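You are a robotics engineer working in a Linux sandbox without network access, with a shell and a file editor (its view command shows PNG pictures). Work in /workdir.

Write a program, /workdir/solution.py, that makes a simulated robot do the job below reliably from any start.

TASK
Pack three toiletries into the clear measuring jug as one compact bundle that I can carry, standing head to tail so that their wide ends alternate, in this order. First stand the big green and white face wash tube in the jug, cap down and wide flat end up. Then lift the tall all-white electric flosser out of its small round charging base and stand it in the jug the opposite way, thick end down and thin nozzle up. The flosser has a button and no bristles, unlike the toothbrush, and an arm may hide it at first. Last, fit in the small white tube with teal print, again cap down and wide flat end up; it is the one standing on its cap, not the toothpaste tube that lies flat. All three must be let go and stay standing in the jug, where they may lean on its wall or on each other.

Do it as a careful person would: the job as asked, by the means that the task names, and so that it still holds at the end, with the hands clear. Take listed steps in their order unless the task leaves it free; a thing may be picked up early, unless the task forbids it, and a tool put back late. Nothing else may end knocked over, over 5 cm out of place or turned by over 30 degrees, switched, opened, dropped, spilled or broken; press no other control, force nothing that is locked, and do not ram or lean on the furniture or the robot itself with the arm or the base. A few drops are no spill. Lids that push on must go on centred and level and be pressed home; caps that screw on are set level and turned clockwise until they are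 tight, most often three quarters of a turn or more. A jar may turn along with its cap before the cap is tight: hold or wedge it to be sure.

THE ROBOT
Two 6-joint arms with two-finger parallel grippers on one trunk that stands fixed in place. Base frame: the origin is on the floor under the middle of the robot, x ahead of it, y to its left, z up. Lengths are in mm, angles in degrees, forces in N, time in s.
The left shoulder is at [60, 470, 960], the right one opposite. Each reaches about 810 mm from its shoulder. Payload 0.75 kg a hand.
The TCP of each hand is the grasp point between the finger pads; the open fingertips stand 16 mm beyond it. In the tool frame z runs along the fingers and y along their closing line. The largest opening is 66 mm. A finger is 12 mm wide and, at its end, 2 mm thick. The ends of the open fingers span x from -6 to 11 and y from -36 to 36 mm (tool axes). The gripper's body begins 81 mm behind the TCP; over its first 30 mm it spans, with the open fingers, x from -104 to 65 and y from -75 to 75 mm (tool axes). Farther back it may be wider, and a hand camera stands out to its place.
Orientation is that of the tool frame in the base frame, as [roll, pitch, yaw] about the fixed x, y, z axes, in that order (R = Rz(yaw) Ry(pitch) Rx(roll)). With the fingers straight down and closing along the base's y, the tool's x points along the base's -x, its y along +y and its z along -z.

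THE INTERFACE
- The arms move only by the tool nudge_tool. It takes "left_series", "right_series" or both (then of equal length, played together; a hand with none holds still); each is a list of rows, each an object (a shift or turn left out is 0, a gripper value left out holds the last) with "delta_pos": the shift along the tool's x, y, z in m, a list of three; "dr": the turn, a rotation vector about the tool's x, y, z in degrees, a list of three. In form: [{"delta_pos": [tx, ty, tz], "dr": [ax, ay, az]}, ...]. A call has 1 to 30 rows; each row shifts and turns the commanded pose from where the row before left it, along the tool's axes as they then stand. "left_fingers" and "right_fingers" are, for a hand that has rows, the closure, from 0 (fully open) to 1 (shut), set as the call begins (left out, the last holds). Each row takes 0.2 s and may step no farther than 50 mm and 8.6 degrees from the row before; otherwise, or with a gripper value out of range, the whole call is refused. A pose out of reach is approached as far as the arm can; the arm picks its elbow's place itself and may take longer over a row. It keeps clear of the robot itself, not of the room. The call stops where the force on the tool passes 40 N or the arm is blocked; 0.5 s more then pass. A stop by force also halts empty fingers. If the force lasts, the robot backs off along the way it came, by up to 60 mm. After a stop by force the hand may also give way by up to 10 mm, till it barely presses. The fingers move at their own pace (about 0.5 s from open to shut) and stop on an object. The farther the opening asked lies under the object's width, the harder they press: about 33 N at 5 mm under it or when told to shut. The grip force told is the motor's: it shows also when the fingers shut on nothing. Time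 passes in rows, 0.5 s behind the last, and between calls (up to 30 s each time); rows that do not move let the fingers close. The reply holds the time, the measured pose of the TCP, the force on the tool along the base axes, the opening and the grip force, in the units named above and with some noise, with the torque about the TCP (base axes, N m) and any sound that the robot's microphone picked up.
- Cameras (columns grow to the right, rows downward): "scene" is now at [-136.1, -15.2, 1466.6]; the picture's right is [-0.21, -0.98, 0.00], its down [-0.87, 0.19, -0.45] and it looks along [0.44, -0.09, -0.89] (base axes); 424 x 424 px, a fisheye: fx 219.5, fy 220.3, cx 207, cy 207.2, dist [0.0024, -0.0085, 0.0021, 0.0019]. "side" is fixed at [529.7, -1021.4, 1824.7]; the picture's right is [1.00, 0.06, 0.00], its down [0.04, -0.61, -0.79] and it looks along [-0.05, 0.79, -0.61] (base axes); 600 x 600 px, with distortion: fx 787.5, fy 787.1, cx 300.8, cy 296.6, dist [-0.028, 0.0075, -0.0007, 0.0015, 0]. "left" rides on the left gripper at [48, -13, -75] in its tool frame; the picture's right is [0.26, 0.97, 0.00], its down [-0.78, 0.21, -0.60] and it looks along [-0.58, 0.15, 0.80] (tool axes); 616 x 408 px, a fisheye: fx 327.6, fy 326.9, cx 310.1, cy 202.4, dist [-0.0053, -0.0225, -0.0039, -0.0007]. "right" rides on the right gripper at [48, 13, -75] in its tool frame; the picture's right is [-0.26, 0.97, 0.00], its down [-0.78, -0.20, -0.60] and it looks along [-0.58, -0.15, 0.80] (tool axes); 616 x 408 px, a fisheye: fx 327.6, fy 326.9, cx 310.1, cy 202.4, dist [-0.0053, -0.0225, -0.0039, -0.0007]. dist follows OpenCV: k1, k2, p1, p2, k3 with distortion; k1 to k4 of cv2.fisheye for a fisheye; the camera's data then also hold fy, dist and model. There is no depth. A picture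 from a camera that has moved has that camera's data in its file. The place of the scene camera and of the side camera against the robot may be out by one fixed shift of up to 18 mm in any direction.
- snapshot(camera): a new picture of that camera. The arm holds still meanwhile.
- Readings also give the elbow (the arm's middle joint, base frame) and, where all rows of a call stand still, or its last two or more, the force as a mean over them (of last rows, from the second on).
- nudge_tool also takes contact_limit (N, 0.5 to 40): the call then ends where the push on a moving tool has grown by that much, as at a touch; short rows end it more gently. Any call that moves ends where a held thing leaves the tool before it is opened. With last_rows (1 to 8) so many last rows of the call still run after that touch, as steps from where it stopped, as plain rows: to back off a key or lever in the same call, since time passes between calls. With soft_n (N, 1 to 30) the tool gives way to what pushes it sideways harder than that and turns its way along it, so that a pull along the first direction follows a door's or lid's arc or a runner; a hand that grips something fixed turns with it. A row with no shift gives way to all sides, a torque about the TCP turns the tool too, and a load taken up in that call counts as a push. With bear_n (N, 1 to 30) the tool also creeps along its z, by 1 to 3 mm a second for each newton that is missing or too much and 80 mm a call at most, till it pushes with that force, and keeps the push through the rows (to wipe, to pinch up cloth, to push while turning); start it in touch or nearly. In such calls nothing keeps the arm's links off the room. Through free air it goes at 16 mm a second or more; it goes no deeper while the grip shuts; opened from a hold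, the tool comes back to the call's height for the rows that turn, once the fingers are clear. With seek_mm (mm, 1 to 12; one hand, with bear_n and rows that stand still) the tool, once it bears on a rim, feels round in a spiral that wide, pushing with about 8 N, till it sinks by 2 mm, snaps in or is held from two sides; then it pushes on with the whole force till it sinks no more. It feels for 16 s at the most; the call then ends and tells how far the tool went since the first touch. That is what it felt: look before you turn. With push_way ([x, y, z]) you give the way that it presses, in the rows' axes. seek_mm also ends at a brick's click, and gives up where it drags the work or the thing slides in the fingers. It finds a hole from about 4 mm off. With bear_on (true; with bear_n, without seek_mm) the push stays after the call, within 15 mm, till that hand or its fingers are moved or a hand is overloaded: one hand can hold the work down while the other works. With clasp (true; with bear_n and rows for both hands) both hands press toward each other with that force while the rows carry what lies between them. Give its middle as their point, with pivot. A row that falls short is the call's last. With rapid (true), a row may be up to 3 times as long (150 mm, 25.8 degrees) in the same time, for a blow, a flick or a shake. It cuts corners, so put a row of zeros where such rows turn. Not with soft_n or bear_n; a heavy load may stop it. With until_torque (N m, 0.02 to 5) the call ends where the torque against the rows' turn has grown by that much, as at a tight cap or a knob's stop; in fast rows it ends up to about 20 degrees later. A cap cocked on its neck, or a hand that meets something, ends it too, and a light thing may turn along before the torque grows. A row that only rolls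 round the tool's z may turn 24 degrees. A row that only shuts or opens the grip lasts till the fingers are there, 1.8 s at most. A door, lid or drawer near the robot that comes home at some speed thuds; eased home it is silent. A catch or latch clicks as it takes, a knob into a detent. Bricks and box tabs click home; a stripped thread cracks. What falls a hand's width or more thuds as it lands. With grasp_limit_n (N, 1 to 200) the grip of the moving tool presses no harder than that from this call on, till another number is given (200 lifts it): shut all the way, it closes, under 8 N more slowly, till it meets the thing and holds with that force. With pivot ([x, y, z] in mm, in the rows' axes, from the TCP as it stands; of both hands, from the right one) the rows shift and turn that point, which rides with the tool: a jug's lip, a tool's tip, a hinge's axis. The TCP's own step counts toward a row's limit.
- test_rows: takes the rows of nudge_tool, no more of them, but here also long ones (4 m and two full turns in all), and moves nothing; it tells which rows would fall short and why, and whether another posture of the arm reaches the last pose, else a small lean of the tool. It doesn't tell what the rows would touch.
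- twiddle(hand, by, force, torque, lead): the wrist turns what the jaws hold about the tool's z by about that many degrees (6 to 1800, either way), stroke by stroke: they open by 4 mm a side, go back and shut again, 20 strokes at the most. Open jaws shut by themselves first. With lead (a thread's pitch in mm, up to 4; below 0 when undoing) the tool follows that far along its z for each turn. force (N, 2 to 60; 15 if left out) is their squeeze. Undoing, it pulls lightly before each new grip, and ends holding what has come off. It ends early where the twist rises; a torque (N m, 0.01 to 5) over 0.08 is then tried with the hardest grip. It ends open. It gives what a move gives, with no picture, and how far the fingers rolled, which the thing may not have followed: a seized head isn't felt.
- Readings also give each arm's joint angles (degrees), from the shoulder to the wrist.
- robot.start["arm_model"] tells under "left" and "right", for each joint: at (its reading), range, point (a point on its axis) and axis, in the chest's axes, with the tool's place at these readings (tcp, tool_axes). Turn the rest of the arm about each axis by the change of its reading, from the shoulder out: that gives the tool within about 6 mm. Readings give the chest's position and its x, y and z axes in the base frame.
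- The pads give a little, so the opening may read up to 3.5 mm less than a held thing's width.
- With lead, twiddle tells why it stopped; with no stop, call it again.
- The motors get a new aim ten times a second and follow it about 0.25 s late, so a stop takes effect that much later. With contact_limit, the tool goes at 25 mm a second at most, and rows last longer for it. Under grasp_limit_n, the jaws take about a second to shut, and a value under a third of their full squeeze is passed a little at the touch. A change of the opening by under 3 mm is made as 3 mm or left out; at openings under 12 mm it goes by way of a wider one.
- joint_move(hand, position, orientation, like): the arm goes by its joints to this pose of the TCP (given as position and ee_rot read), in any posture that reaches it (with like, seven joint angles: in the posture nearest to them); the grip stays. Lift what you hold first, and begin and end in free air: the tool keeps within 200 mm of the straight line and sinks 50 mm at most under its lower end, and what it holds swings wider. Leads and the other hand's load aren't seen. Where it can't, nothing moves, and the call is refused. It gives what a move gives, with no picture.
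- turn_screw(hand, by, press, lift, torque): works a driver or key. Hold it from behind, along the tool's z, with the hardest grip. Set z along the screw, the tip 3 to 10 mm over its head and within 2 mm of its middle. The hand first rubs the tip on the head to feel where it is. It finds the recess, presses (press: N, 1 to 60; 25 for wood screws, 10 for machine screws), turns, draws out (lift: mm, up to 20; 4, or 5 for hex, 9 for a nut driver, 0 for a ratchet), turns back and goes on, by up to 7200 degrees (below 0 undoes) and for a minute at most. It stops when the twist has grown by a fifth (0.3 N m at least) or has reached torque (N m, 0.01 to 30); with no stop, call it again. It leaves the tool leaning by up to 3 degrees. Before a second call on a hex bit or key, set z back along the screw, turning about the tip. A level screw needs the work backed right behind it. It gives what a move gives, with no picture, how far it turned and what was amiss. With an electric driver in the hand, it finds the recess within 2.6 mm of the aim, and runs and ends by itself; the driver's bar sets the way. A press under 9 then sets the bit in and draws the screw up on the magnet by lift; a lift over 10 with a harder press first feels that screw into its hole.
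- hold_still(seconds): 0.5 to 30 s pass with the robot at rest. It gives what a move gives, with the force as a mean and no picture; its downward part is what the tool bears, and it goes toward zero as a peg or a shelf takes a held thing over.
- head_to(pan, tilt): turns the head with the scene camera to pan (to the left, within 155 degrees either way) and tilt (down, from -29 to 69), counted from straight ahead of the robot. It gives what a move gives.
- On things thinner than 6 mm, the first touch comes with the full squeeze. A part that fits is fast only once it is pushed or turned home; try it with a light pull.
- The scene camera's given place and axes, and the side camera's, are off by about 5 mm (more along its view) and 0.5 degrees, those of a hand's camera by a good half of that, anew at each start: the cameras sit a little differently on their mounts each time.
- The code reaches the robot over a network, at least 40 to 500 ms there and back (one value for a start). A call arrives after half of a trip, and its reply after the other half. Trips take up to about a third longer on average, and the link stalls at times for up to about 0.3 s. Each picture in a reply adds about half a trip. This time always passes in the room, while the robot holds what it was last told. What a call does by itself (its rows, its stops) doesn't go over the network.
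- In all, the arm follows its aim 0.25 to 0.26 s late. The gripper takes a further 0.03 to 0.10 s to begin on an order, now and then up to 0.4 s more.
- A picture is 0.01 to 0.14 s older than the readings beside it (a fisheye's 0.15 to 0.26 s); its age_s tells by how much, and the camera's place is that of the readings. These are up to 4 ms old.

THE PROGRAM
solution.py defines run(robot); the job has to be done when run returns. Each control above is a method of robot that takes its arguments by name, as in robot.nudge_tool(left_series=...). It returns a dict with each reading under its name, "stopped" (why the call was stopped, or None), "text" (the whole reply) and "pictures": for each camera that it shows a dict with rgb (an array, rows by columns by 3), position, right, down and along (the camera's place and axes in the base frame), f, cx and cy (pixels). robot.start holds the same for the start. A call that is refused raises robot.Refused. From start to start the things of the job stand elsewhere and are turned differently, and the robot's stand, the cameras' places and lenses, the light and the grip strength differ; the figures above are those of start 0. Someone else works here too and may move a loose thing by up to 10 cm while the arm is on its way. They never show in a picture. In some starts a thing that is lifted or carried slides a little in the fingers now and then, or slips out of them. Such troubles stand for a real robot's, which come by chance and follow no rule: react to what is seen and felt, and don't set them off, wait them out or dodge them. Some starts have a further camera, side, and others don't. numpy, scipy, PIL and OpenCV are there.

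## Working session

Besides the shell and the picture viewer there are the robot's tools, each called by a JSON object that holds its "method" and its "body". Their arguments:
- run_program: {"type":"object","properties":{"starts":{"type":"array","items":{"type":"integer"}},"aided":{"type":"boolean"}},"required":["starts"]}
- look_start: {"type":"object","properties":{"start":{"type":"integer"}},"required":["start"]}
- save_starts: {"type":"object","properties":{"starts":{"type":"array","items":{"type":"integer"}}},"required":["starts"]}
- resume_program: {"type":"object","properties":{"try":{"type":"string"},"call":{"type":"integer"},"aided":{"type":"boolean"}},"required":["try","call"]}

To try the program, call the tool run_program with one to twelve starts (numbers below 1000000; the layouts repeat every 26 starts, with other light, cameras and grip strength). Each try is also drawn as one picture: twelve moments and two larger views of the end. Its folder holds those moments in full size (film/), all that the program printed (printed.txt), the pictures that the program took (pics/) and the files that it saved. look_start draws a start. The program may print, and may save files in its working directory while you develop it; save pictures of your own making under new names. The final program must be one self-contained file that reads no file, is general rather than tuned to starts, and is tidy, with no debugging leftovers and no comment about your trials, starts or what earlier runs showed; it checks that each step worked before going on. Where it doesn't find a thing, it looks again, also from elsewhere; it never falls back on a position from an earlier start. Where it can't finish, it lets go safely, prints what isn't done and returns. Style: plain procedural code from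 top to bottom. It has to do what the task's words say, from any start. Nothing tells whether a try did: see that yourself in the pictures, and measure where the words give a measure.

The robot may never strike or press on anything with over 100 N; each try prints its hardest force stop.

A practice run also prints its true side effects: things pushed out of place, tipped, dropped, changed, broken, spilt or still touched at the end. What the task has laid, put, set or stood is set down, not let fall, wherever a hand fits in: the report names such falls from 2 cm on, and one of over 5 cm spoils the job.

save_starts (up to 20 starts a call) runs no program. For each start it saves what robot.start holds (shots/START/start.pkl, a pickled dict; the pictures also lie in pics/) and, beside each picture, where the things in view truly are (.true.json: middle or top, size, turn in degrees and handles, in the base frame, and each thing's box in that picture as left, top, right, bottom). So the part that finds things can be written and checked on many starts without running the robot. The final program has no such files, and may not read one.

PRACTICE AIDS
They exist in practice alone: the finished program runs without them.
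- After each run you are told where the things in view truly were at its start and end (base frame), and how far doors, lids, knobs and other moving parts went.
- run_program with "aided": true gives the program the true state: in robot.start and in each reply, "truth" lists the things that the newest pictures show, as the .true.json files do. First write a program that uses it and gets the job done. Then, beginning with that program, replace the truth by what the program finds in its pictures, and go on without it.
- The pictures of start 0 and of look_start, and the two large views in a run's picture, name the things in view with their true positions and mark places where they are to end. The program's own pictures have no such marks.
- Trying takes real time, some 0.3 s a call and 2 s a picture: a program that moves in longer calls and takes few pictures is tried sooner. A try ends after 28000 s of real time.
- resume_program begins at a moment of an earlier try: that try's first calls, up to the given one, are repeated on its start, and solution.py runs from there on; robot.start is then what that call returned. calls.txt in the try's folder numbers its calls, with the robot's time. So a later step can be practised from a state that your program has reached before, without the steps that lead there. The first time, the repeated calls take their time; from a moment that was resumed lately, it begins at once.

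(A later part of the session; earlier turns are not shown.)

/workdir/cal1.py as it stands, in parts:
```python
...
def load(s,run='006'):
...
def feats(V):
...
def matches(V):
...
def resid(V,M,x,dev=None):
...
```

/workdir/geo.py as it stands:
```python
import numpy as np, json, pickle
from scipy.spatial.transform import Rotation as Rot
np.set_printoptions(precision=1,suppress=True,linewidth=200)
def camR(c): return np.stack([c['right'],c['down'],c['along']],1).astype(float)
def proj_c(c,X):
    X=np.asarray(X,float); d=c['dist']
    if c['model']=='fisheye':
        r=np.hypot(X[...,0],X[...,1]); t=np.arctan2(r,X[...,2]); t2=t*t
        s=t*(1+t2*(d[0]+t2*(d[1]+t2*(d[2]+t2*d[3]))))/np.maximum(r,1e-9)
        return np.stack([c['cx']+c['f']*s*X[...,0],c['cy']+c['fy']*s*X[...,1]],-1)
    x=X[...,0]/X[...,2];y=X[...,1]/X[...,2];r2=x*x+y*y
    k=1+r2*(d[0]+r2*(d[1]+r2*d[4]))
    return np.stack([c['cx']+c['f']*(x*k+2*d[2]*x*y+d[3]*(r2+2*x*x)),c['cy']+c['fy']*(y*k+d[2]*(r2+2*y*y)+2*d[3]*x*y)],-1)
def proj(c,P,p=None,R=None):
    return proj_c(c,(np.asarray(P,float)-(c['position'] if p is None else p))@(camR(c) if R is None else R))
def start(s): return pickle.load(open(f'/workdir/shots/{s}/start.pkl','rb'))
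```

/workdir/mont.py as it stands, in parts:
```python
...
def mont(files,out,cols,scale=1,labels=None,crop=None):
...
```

View /workdir/v/a.png

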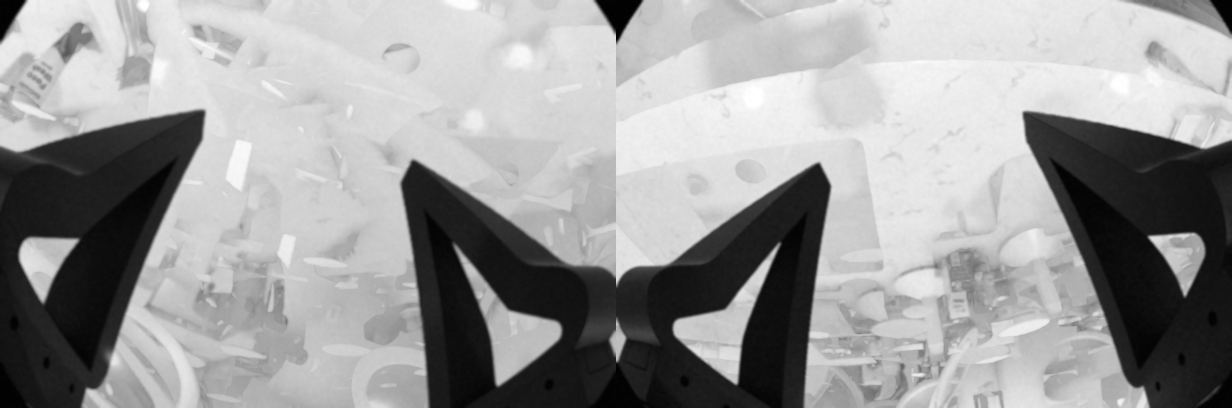

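```bash
cd /workdir
cat > cal3.py <<'E'
import cal1
from cal1 import *
def solve(f,x,scs,prior):
    for sc in scs:
        for it in range(4):
            e=f(x);Jm=np.stack([(f(x+1e-3*d)-e)/1e-3 for d in np.eye(len(x))],1)
            w=1/(1+(e/sc)**2)**2/max(sc,1)**2*4
            H=Jm.T@(Jm*w[:,None])+np.diag(1/prior**2)
            x=x-np.linalg.solve(H,Jm.T@(w*e)+x/prior**2)
    return x,np.sqrt(np.diag(np.linalg.inv(H)))
import sys
for s in (1,3,6,9,16,22):
    V=load(s);feats(V);M=matches(V)
    f=lambda x:np.concatenate(resid(V,M,x))
    pt0=[v.get('pt') for v in V]
    for mode in (0,0.5,1):
        for v,p in zip(V,pt0):
            if p is not None: v['pt']=p.copy(); v['pt'][3:]=p[3:]+mode*(v['tcp']-p[3:])
        sig=np.tile(np.r_[1.5,.7,.7,[3]*3,[.4]*3,[3]*3],2)
        x,sd=solve(f,np.zeros(24),(20,10,5,3,1.5,1),sig); e=f(x)
        print(s,mode,(abs(e)<1).sum(),round((1/(1+(e/.6)**2))[abs(e)<4].sum()),x[:12],x[12:])
    print('   sd',sd[:12],sd[12:])
E
python3 cal3.py
```

```text
1 0 724 581 [-1.2 -0.3 -0.4  4.3  2.1 -3.6 -0.3 -0.3  0.1  0.4  1.   1.9] [-0.5  0.4 -0.5  3.4  0.1 -0.7 -0.1 -0.  -0.  -0.8  1.5 -2.9]
1 0.5 643 482 [-0.5 -0.5  0.1  5.   1.9 -3.5 -0.8 -0.3  0.  -0.2  0.5  1. ] [-0.1  0.2  0.   3.6 -0.1  0.1 -0.   0.   0.  -0.5  0.5 -1.1]
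1 1 524 402 [-0.6 -0.   0.9  5.8  0.9 -3.5 -1.3 -0.1  0.  -4.2  0.8 -0. ] [-0.4  0.2  0.7  4.  -0.6  0.4 -0.   0.4  0.  -3.2 -1.2  1.7]
   sd [0.1 0.1 0.1 0.  0.1 0.4 0.  0.  0.4 0.4 0.3 0.5] [0.1 0.1 0.1 0.  0.2 0.4 0.  0.1 0.4 0.6 0.5 0.8]
3 0 660 529 [-0.5  0.  -0.2  0.3  0.4  1.2  0.1  0.5 -0.   2.   0.5 -0.2] [-1.2 -0.1 -0.   3.3 -0.7  0.8 -0.1  0.3  0.  -3.3 -2.4  2.2]
3 0.5 657 532 [-0.4  0.  -0.2  0.3  0.5  1.2  0.1  0.5 -0.   1.9  0.2 -0.6] [-0.9 -0.9  0.6  3.8 -0.7  1.1 -0.1  0.1  0.  -2.6 -2.4  5.2]
3 1 646 517 [-0.4  0.1 -0.2  0.3  0.5  1.2  0.   0.5 -0.   2.1  0.  -0.3] [-0.4 -1.5  1.2  4.1 -0.6  1.7  0.1  0.3  0.  -4.5 -2.3  5.1]
   sd [0.1 0.1 0.1 0.  0.1 0.4 0.  0.  0.4 0.3 0.3 0.4] [0.1 0.1 0.1 0.  0.2 0.4 0.1 0.1 0.4 0.6 0.6 0.7]
6 0 756 595 [-0.4  0.2  0.  -1.   1.4 -3.5  0.1  0.3  0.1 -0.  -1.2 -1.2] [ 0.5 -1.   1.1 -3.1 -0.7  0.9  0.2 -0.   0.   5.5  2.9  0.6]
6 0.5 739 584 [-0.4 -0.1  0.1 -1.1  1.5 -3.5 -0.1  0.2  0.1  1.1 -2.7 -1.9] [-0.2 -0.6  0.7 -3.4 -0.9 -0.   0.2 -0.2  0.   5.9  3.3  0.2]
6 1 721 548 [-0.1 -0.6  0.4 -1.2  1.7 -3.5 -0.3 -0.   0.1  2.3 -5.  -2.4] [-0.4 -0.6  0.6 -3.7 -1.7 -1.1  0.1 -0.4 -0.   6.6  3.1  0.6]
   sd [0.1 0.1 0.1 0.  0.1 0.4 0.  0.  0.4 0.2 0.2 0.3] [0.1 0.1 0.1 0.  0.2 0.4 0.1 0.1 0.4 0.5 0.5 0.7]
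9 0 719 590 [-1.1 -0.3  0.8 -1.2  2.6  1.3 -0.1 -0.2 -0.   0.9 -0.3 -3.5] [ 1.9  0.1  0.3 -0.4 -3.9  2.8  0.1  0.2  0.  -2.1 -2.9 -5.4]
9 0.5 713 560 [-0.8 -0.5  1.  -1.4  2.8  1.4 -0.2 -0.4 -0.   2.8 -0.  -4.5] [ 1.8  0.7 -0.4 -0.4 -3.9  2.6  0.3  0.1  0.1 -1.5 -1.9 -5. ]
9 1 684 514 [-0.4 -1.1  1.5 -1.6  2.8  1.5 -0.3 -0.5 -0.   4.8  0.3 -4.5] [ 1.7  1.  -1.3 -0.4 -3.6  2.3  0.5 -0.3  0.   0.4  0.4 -1.5]
   sd [0.1 0.1 0.1 0.  0.1 0.4 0.  0.  0.4 0.4 0.1 0.4] [0.1 0.1 0.1 0.  0.1 0.4 0.  0.  0.4 0.3 0.5 0.7]
16 0 927 763 [ 1.6  0.4 -0.8 -2.2 -1.3  1.6 -0.1  0.2 -0.1 -1.5  3.3  7.2] [ 0.5 -0.3  0.2 -2.5  1.4  2.4  0.1  0.1  0.1  5.8 -2.  -3.4]
16 0.5 902 713 [ 1.5  0.6 -0.9 -2.5 -1.7  1.7 -0.1  0.4 -0.1 -4.4  1.5  7.2] [-0.3 -0.3  0.1 -2.7  1.5  1.8 -0.  -0.1 -0.   7.4 -1.9 -1.3]
16 1 786 626 [ 1.5  0.8 -1.5 -3.1 -1.6  1.7  0.   0.3 -0.1 -4.7  0.6  6.4] [-0.7 -0.8  0.5 -2.9  1.   0.9 -0.  -0.3 -0.   8.3 -1.5 -2.2]
   sd [0.1 0.1 0.1 0.  0.1 0.4 0.  0.  0.4 0.3 0.2 0.4] [0.1 0.1 0.1 0.  0.1 0.4 0.1 0.1 0.4 0.4 0.4 0.5]
22 0 860 702 [-1.7  0.2 -0.9  3.5  3.5 -0.1 -0.2  0.2  0.   0.2  0.6  3.2] [ 2.   0.6 -0.5 -3.1 -1.  -1.1 -0.3  0.1 -0.  -4.3 -2.4  1.4]
22 0.5 787 592 [-1.1 -0.8 -0.6  4.1  4.  -0.1 -0.7 -0.2  0.1  3.7  0.5  3.1] [ 1.3  0.7 -1.5 -3.4 -0.3 -1.7 -0.2 -0.4 -0.  -1.6 -1.2  3.3]
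22 1 616 476 [-0.8 -2.5  1.5  4.7  2.1  0.1 -1.1  0.4  0.   0.5  1.8  4. ] [-0.1  0.8 -2.  -3.7 -0.2 -2.8 -0.1 -0.8 -0.1  0.5  0.4  5.8]
   sd [0.1 0.1 0.1 0.  0.1 0.4 0.  0.  0.4 0.4 0.2 0.5] [0.1 0.1 0.1 0.  0.1 0.4 0.1 0.1 0.4 0.4 0.4 0.6]
```

```bash
cd /workdir; ls; cat geo.py errfit.py | head -120
```

```text
cal1.py
cal2.py
cal3.py
calib0.py
errfit.py
geo.py
mont.py
pics
runs
shots
solution.py
start0
truth_tab.py
v
zoom0.py
zoom1.py
import numpy as np, json, pickle
from scipy.spatial.transform import Rotation as Rot
np.set_printoptions(precision=1,suppress=True,linewidth=200)
def camR(c): return np.stack([c['right'],c['down'],c['along']],1).astype(float)
def proj_c(c,X):
    X=np.asarray(X,float); d=c['dist']
    if c['model']=='fisheye':
        r=np.hypot(X[...,0],X[...,1]); t=np.arctan2(r,X[...,2]); t2=t*t
        s=t*(1+t2*(d[0]+t2*(d[1]+t2*(d[2]+t2*d[3]))))/np.maximum(r,1e-9)
        return np.stack([c['cx']+c['f']*s*X[...,0],c['cy']+c['fy']*s*X[...,1]],-1)
    x=X[...,0]/X[...,2];y=X[...,1]/X[...,2];r2=x*x+y*y
    k=1+r2*(d[0]+r2*(d[1]+r2*d[4]))
    return np.stack([c['cx']+c['f']*(x*k+2*d[2]*x*y+d[3]*(r2+2*x*x)),c['cy']+c['fy']*(y*k+d[2]*(r2+2*y*y)+2*d[3]*x*y)],-1)
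def proj(c,P,p=None,R=None):
    return proj_c(c,(np.asarray(P,float)-(c['position'] if p is None else p))@(camR(c) if R is None else R))
def start(s): return pickle.load(open(f'/workdir/shots/{s}/start.pkl','rb'))
from geo import *
from scipy.optimize import least_squares
import sys
def fk(m,q):
    R=np.eye(3);t=np.zeros(3); ax=[];pt=[]
    for a,p,dq in zip(m['axis'],m['point'],np.array(q)-m['at']):
        a=np.array(a);p=np.array(p)
        ax.append(R@a);pt.append(R@p+t+[0,0,960])
        if not a.any(): continue
        Q=Rot.from_rotvec(a*dq,degrees=True).as_matrix()
        t=R@(p-Q@p)+t;R=R@Q
    return R@np.array(m['tcp'])+t+[0,0,960],R@np.array(m['tool_axes']).T,np.array(ax),np.array(pt)
if __name__=='__main__':
 for s in (2,19,21):
    am,L=pickle.load(open(f'runs/005_start{s}/log.pkl','rb'))
    D=[]
    for r in L:
        t=[t for t in r['truth'] if t['name']=='muscle gel tube']
        if t and r['right_opening']>5:
            p=np.array(r['right_position']);R=Rot.from_euler('xyz',r['right_ee_rot'],degrees=True).as_matrix()
            D.append((p,R,r['right_joint angles'],t[0]))
    print(s,len(D))
    if len(D)<15: continue
    loc=np.array([R.T@(t['centre']-p) for p,R,q,t in D])
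    print(loc.mean(0),loc.std(0)); print(loc[::3].T)
    print('fk err',np.array([fk(am['right'],q)[0]-p for p,R,q,t in D]).std(0))
    J=[0,1,3,4,5,6]
    def pred(x,p,R,q,grav):
        _,_,ax,pt=fk(am['right'],q)
        dq=x[:6].copy()
        if grav:
            com=p-110*R[:,2]
            for k,j in enumerate(J): dq[k]+=x[12+k]*np.dot(np.cross(com-pt[j],[0,0,-1]),ax[j])/100
        w=np.radians(dq)[:,None]*ax[J]
        dp=np.cross(w,p-pt[J]).sum(0); Rt=Rot.from_rotvec(w.sum(0)).as_matrix()@R
        return p+dp+Rt@x[6:9], Rt@Rot.from_rotvec(x[9:12],degrees=True).as_matrix()@R0
    p,R,q,t=D[0]
    R0=np.linalg.inv(Rot.from_euler('y',-15,degrees=True).as_matrix()@np.diag([-1,1,-1.]))
    for grav in (0,1):
        def res(x):
            o=[]
            for p,R,q,t in D:
                c,Q=pred(x,p,R,q,grav)
                o.append(np.r_[c-t['centre'],np.degrees(np.arccos(Q[2,2]))-t['tilt']])
            return np.r_[np.concatenate(o),x[:6]/10,x[9:]/10]
        r=least_squares(res,np.r_[np.zeros(6),loc.mean(0),np.zeros(9)],loss='soft_l1')
        print(grav,r.x,r.fun[:4*len(D)].reshape(-1,4).std(0))
    print(r.fun[:4*len(D)].reshape(-1,4).T[:,::2])
```

```bash
cd /workdir; cat cal1.py cal3.py; cat solution.py
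```

```text
from geo import *
from errfit import fk
from scipy.optimize import least_squares
import cv2, itertools, time
def rays(c,uv):
    x=(uv[:,0]-c['cx'])/c['f'];y=(uv[:,1]-c['cy'])/c['fy'];r=np.hypot(x,y);t=r.copy();d=c['dist']
    for _ in range(8):
        t2=t*t;t=r/(1+t2*(d[0]+t2*(d[1]+t2*(d[2]+t2*d[3]))))
    s=np.sin(t)/np.maximum(r,1e-9)
    return np.stack([x*s,y*s,np.cos(t)],1)
J=[0,1,3,4,5,6]
def load(s,run='006'):
    am,L=pickle.load(open(f'runs/{run}_start{s}/log.pkl','rb')); V=[]
    for h,r,sn in L:
        c=sn['pictures'][h]; v=dict(c,name=h,truth=sn['truth'])
        if r:
            v['tcp']=np.array(r[h+'_position']); v['Rt']=Rot.from_euler('xyz',r[h+'_ee_rot'],degrees=True).as_matrix()
            _,_,ax,pt=fk(am[h],r[h+'_joint angles']); v['ax']=ax[J];v['pt']=pt[J]
        V.append(v)
    return V
def campose(v,x):
    w=np.radians(x[:6])[:,None]*v['ax']; wt=v['Rt']@np.radians(x[6:9])
    p=v['position']+np.cross(w,v['position']-v['pt']).sum(0)+np.cross(wt,v['position']-v['tcp'])+v['Rt']@x[9:12]
    return p,Rot.from_rotvec(w.sum(0)+wt).as_matrix()@camR(v)
def feats(V):
    sift=cv2.SIFT_create(contrastThreshold=0.015)
    for h in('left','right'):
        W=[v for v in V if v['name']==h]
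        mx=np.max([v['rgb'].max(2) for v in W],0)
        free=cv2.erode((mx>75).astype(np.uint8),np.ones((9,9)))
        for v in W:
            g=cv2.cvtColor(v['rgb'],cv2.COLOR_RGB2GRAY)
            k,d=sift.detectAndCompute(g,free)
            v['uv']=np.array([a.pt for a in k]);v['des']=np.sqrt(d/d.sum(1,keepdims=True));v['ray']=rays(v,v['uv'])
def matches(V):
    M=[];bf=cv2.BFMatcher()
    for i,j in itertools.combinations(range(len(V)),2):
        a,b=V[i],V[j]
        if 'des' not in a or 'des' not in b: continue
        m=np.array([(p.queryIdx,p.trainIdx) for p,q in bf.knnMatch(a['des'],b['des'],k=2) if p.distance<0.8*q.distance])
        if len(m)<8: continue
        keep=np.linalg.norm(a['uv'][m[:,0]]-b['uv'][m[:,1]],axis=1)>4
        M.append((i,j,a['ray'][m[keep,0]],b['ray'][m[keep,1]]))
    return M
def resid(V,M,x,dev=None):
    P={}
    for k,v in enumerate(V):
        if v['name'] in('left','right'):
            p,R=campose(v,x[:12] if v['name']=='left' else x[12:24])
            if dev is not None: p=p+dev[k,:3];R=Rot.from_rotvec(dev[k,3:],degrees=True).as_matrix()@R
            P[k]=p,R
    o=[]
    for i,j,a,b in M:
        A=a@P[i][1].T;B=b@P[j][1].T;t=P[j][0]-P[i][0];t/=np.linalg.norm(t)
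        n1=np.cross(t,A);n2=np.cross(t,B)
        o.append((n1*B).sum(1)/np.sqrt((n1*n1).sum(1)+(n2*n2).sum(1))*327)
    return o
if __name__=='__main__':
  for s in (1,3,6,9,16,22):
    t0=time.time();V=load(s);feats(V);M=matches(V)
    sig=np.tile(np.r_[[.7]*6,[3]*3,[4]*3],2);x=np.zeros(24)
    for sc in (15,5,1.5,.6):
        r=least_squares(lambda x:np.r_[np.concatenate(resid(V,M,x)),0*x]/1+np.r_[np.zeros(sum(len(m[2]) for m in M)),x/sig*1.0],x,loss='cauchy',f_scale=sc,max_nfev=15);x=r.x
    o=resid(V,M,x);e=np.concatenate(o)
    cross=sum((abs(a)<1).sum() for a,m in zip(o,M) if V[m[0]]['name']!=V[m[1]]['name'])
    print(s,'n',len(e),'inl',(abs(e)<1).sum(),'cross',cross,'med',round(np.median(abs(e[abs(e)<3])),2),round(time.time()-t0,1));print('  L',x[:12],'\n  R',x[12:])
    for k in (0,1):
        p,R=campose(V[k],x[12*k:12*k+12]);print('   ',V[k]['name'],p-V[k]['position'],Rot.from_matrix(R@camR(V[k]).T).as_rotvec(degrees=True))
import cal1
from cal1 import *
def solve(f,x,scs,prior):
    for sc in scs:
        for it in range(4):
            e=f(x);Jm=np.stack([(f(x+1e-3*d)-e)/1e-3 for d in np.eye(len(x))],1)
            w=1/(1+(e/sc)**2)**2/max(sc,1)**2*4
            H=Jm.T@(Jm*w[:,None])+np.diag(1/prior**2)
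            x=x-np.linalg.solve(H,Jm.T@(w*e)+x/prior**2)
    return x,np.sqrt(np.diag(np.linalg.inv(H)))
import sys
for s in (1,3,6,9,16,22):
    V=load(s);feats(V);M=matches(V)
    f=lambda x:np.concatenate(resid(V,M,x))
    pt0=[v.get('pt') for v in V]
    for mode in (0,0.5,1):
        for v,p in zip(V,pt0):
            if p is not None: v['pt']=p.copy(); v['pt'][3:]=p[3:]+mode*(v['tcp']-p[3:])
        sig=np.tile(np.r_[1.5,.7,.7,[3]*3,[.4]*3,[3]*3],2)
        x,sd=solve(f,np.zeros(24),(20,10,5,3,1.5,1),sig); e=f(x)
        print(s,mode,(abs(e)<1).sum(),round((1/(1+(e/.6)**2))[abs(e)<4].sum()),x[:12],x[12:])
    print('   sd',sd[:12],sd[12:])
import numpy as np, time, pickle
from scipy.spatial.transform import Rotation as Rot
def pose(r,h): return np.array(r[h+'_position']), Rot.from_euler('xyz',r[h+'_ee_rot'],degrees=True).as_matrix()
def tool(az,tilt,roll=0):
    R=Rot.from_euler('xyz',[180,0,180],degrees=True)
    return (Rot.from_euler('z',az,degrees=True)*Rot.from_euler('y',-(90-tilt),degrees=True)*R*Rot.from_euler('z',roll,degrees=True)).as_matrix()
def count(p0,R0,p1,R1,step=35,turn=7):
    return int(max(1,np.ceil(np.linalg.norm(p1-p0)/step),np.ceil(np.degrees(Rot.from_matrix(R0.T@R1).magnitude())/turn)))
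def rows(p0,R0,p1,R1,n):
    rv=Rot.from_matrix(R0.T@R1).as_rotvec(degrees=True)
    out=[];R=R0
    for k in range(n):
        out.append({'delta_pos':list(map(float,R.T@(p1-p0)/n/1000)),'dr':list(map(float,rv/n))})
        R=R@Rot.from_rotvec(rv/n,degrees=True).as_matrix()
    return out
def run(robot):
    r=robot.start
    cmd={h:pose(r,h) for h in('left','right')}
    log=[]
    def go(snap=True,**T):
        T={h:(np.array(v[0],float),tool(*v[1:])) for h,v in T.items()}
        n=max(count(*cmd[h],*T[h]) for h in T)
        r=robot.nudge_tool(**{h+'_series':rows(*cmd[h],*T[h],n)+[{}]*3 for h in T})
        cmd.update(T)
        if r['stopped'] or 'reach' in r['text']: print(r['stopped'],r['text'][-200:])
        for h in T:
            if snap: log.append((h,r,robot.snapshot(camera=h)))
        return r
    go(left=([250,150,1160],-15,80),right=([250,-170,1160],10,80))
    go(left=([230,260,1120],-35,72),right=([230,-300,1120],15,72))
    go(left=([350,300,1160],-65,80),right=([350,-380,1160],55,80))
    go(left=([420,380,1130],-70,62),right=([430,-450,1130],75,62))
    go(left=([330,440,1180],-10,65),right=([300,-470,1180],10,80))
    robot.head_to(pan=0,tilt=40)
    s=robot.snapshot(camera='scene'); log.append(('scene',None,s))
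    F=np.array([t for t in s['truth'] if t['name']=='power flosser'][0]['centre'])
    go(left=(F+[-260,40,90],-10,50))
    go(left=(F+[-170,85,70],-25,42))
    go(left=(F+[-90,24,60],-15,25))
    go(snap=False,left=(F+[-260,40,90],-10,50))
    pickle.dump((robot.start['arm_model'],log),open('log.pkl','wb'))
```

View /workdir/start0/pics/000_side.png

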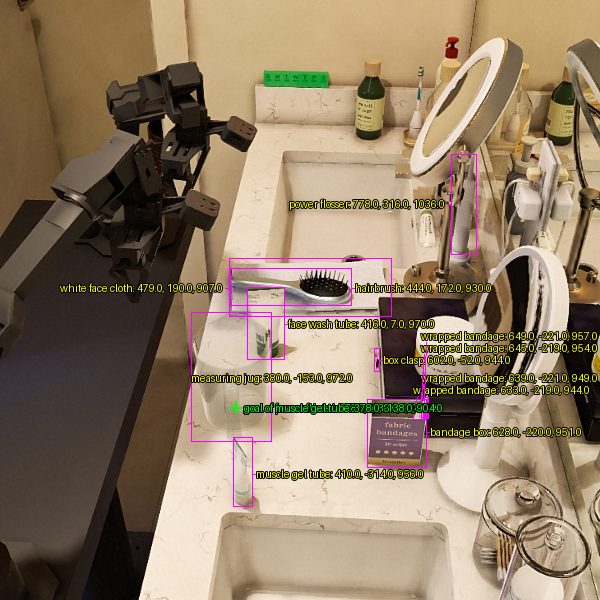

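```bash
cd /workdir; cat mont.py; python3 -c "
from cal1 import *
from mont import mont
V=load(3)
print([v['name'] for v in V])
mont([v['rgb'][::-1,::-1] if v['name']!='scene' else v['rgb'] for v in V[:8]],'v/a.png',3,0.8)
"; cat truth_tab.py
```

```text
import sys
from PIL import Image, ImageDraw
def mont(files,out,cols,scale=1,labels=None,crop=None):
    ims=[Image.open(f).convert('RGB') if isinstance(f,str) else Image.fromarray(f) for f in files]
    if crop: ims=[i.crop(crop) for i in ims]
    ims=[i.resize((int(i.width*scale),int(i.height*scale)),Image.LANCZOS) for i in ims]
    w=max(i.width for i in ims);h=max(i.height for i in ims)
    rows=(len(ims)+cols-1)//cols
    M=Image.new('RGB',(w*cols,h*rows))
    d=ImageDraw.Draw(M)
    for k,i in enumerate(ims):
        M.paste(i,((k%cols)*w,(k//cols)*h))
        l=labels[k] if labels else (files[k][-30:] if isinstance(files[k],str) else str(k))
        d.rectangle([(k%cols)*w,(k//cols)*h,(k%cols)*w+6*len(str(l))+4,(k//cols)*h+12],fill=(0,0,0))
        d.text(((k%cols)*w+2,(k//cols)*h),str(l),fill=(255,255,0))
    M.save(out)
if __name__=='__main__':
    mont(sys.argv[4:],sys.argv[1],int(sys.argv[2]),float(sys.argv[3]))
['left', 'right', 'left', 'right', 'left', 'right', 'left', 'right', 'left', 'right', 'scene', 'left', 'left', 'left']
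import json,glob,pickle,sys
for s in range(40):
    T={}
    for f in glob.glob(f'shots/{s}/pics/*.true.json'):
        for t in json.load(open(f))['things']: T.setdefault(t['name'],t)
    d=pickle.load(open(f'shots/{s}/start.pkl','rb'))
    o=f'{s:2d} '
    for n in ['face wash tube','power flosser','muscle gel tube','measuring jug','bandage box','hairbrush']:
        t=T.get(n)
        o+= f"{n[:5]} {[int(x) for x in t['centre']]} {t['yaw']:.0f} | " if t else f'{n[:5]} None | '
    print(o)
    print('     ',list(d['pictures']),d['left_position'],d['right_position'],d['head pan, tilt'],d['chest position'], T.get('jug'), T.get('box clasp',{}).get('centre'), [k for k in T if k not in ['face wash tube','power flosser','muscle gel tube','measuring jug','bandage box','hairbrush','jug','box clasp','wrapped bandage','white face cloth']], [T[n]['size'] for n in ['face wash tube','power flosser','muscle gel tube','measuring jug'] if n in T])
```

View /workdir/v/a.png

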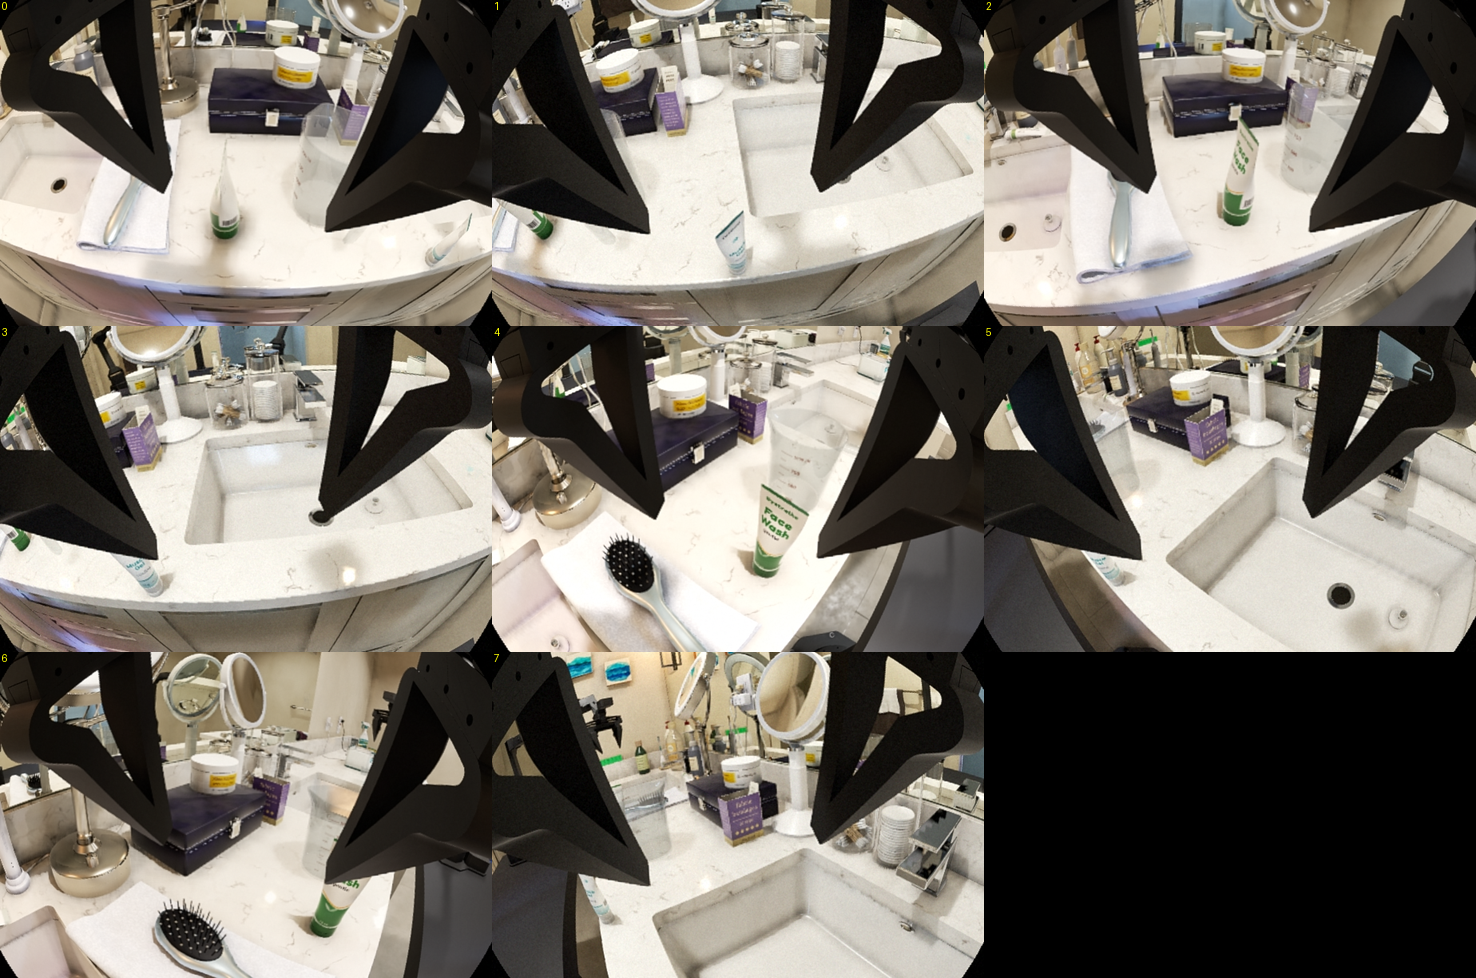

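```bash
cd /workdir; python3 -c "
from cal1 import *
from mont import mont
V=load(3)
am,L=pickle.load(open('runs/006_start3/log.pkl','rb'))
print(am['left'])
print([ (t['name'],t['centre'],t['size'],t.get('yaw')) for t in V[-1]['truth'] if 'floss' in t['name']])
print([r['left_joint angles'] for h,r,s in L[-3:]])
mont([v['rgb'][::-1,::-1][:,140:480] for v in V[-3:]],'v/a.png',3,1.6)
"
```

```text
{'at': [37.25, -3.71, 0.0, 74.12, -0.08, 110.27, 37.2], 'range': [[-175.0, 175.0], [-104.0, 70.0], [0.0, 0.0], [2.0, 178.0], [-175.0, 175.0], [-105.0, 126.0], [-175.0, 175.0]], 'point': [[60.0, 470.0, -48.0], [60.0, 470.0, 0.0], [60.0, 470.0, 0.0], [91.8, 445.8, 303.2], [241.8, 331.7, 370.3], [316.8, 274.7, 403.8], [315.9, 275.6, 299.1]], 'axis': [[0.0, 0.0, -1.0], [0.6053, 0.796, 0.0], [0.0, 0.0, 0.0], [0.6053, 0.796, 0.0], [-0.7499, 0.5702, -0.3354], [0.6049, 0.7963, 0.0013], [0.0086, -0.0081, 0.9999]], 'slides': [False, False, False, False, False, False, False], 'tcp': [315.2, 276.3, 204.1], 'tool_axes': [[-1.0, -0.0003, 0.0078], [-0.0003, 1.0, 0.0081], [-0.0078, 0.0081, -0.9999]]}Traceback (most recent call last):
  File "<string>", line 7, in <module>
    print([ (t['name'],t['centre'],t['size'],t.get('yaw')) for t in V[-1]['truth'] if 'floss' in t['name']])
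                                   ~^^^^^^^^
KeyError: 'size'
```

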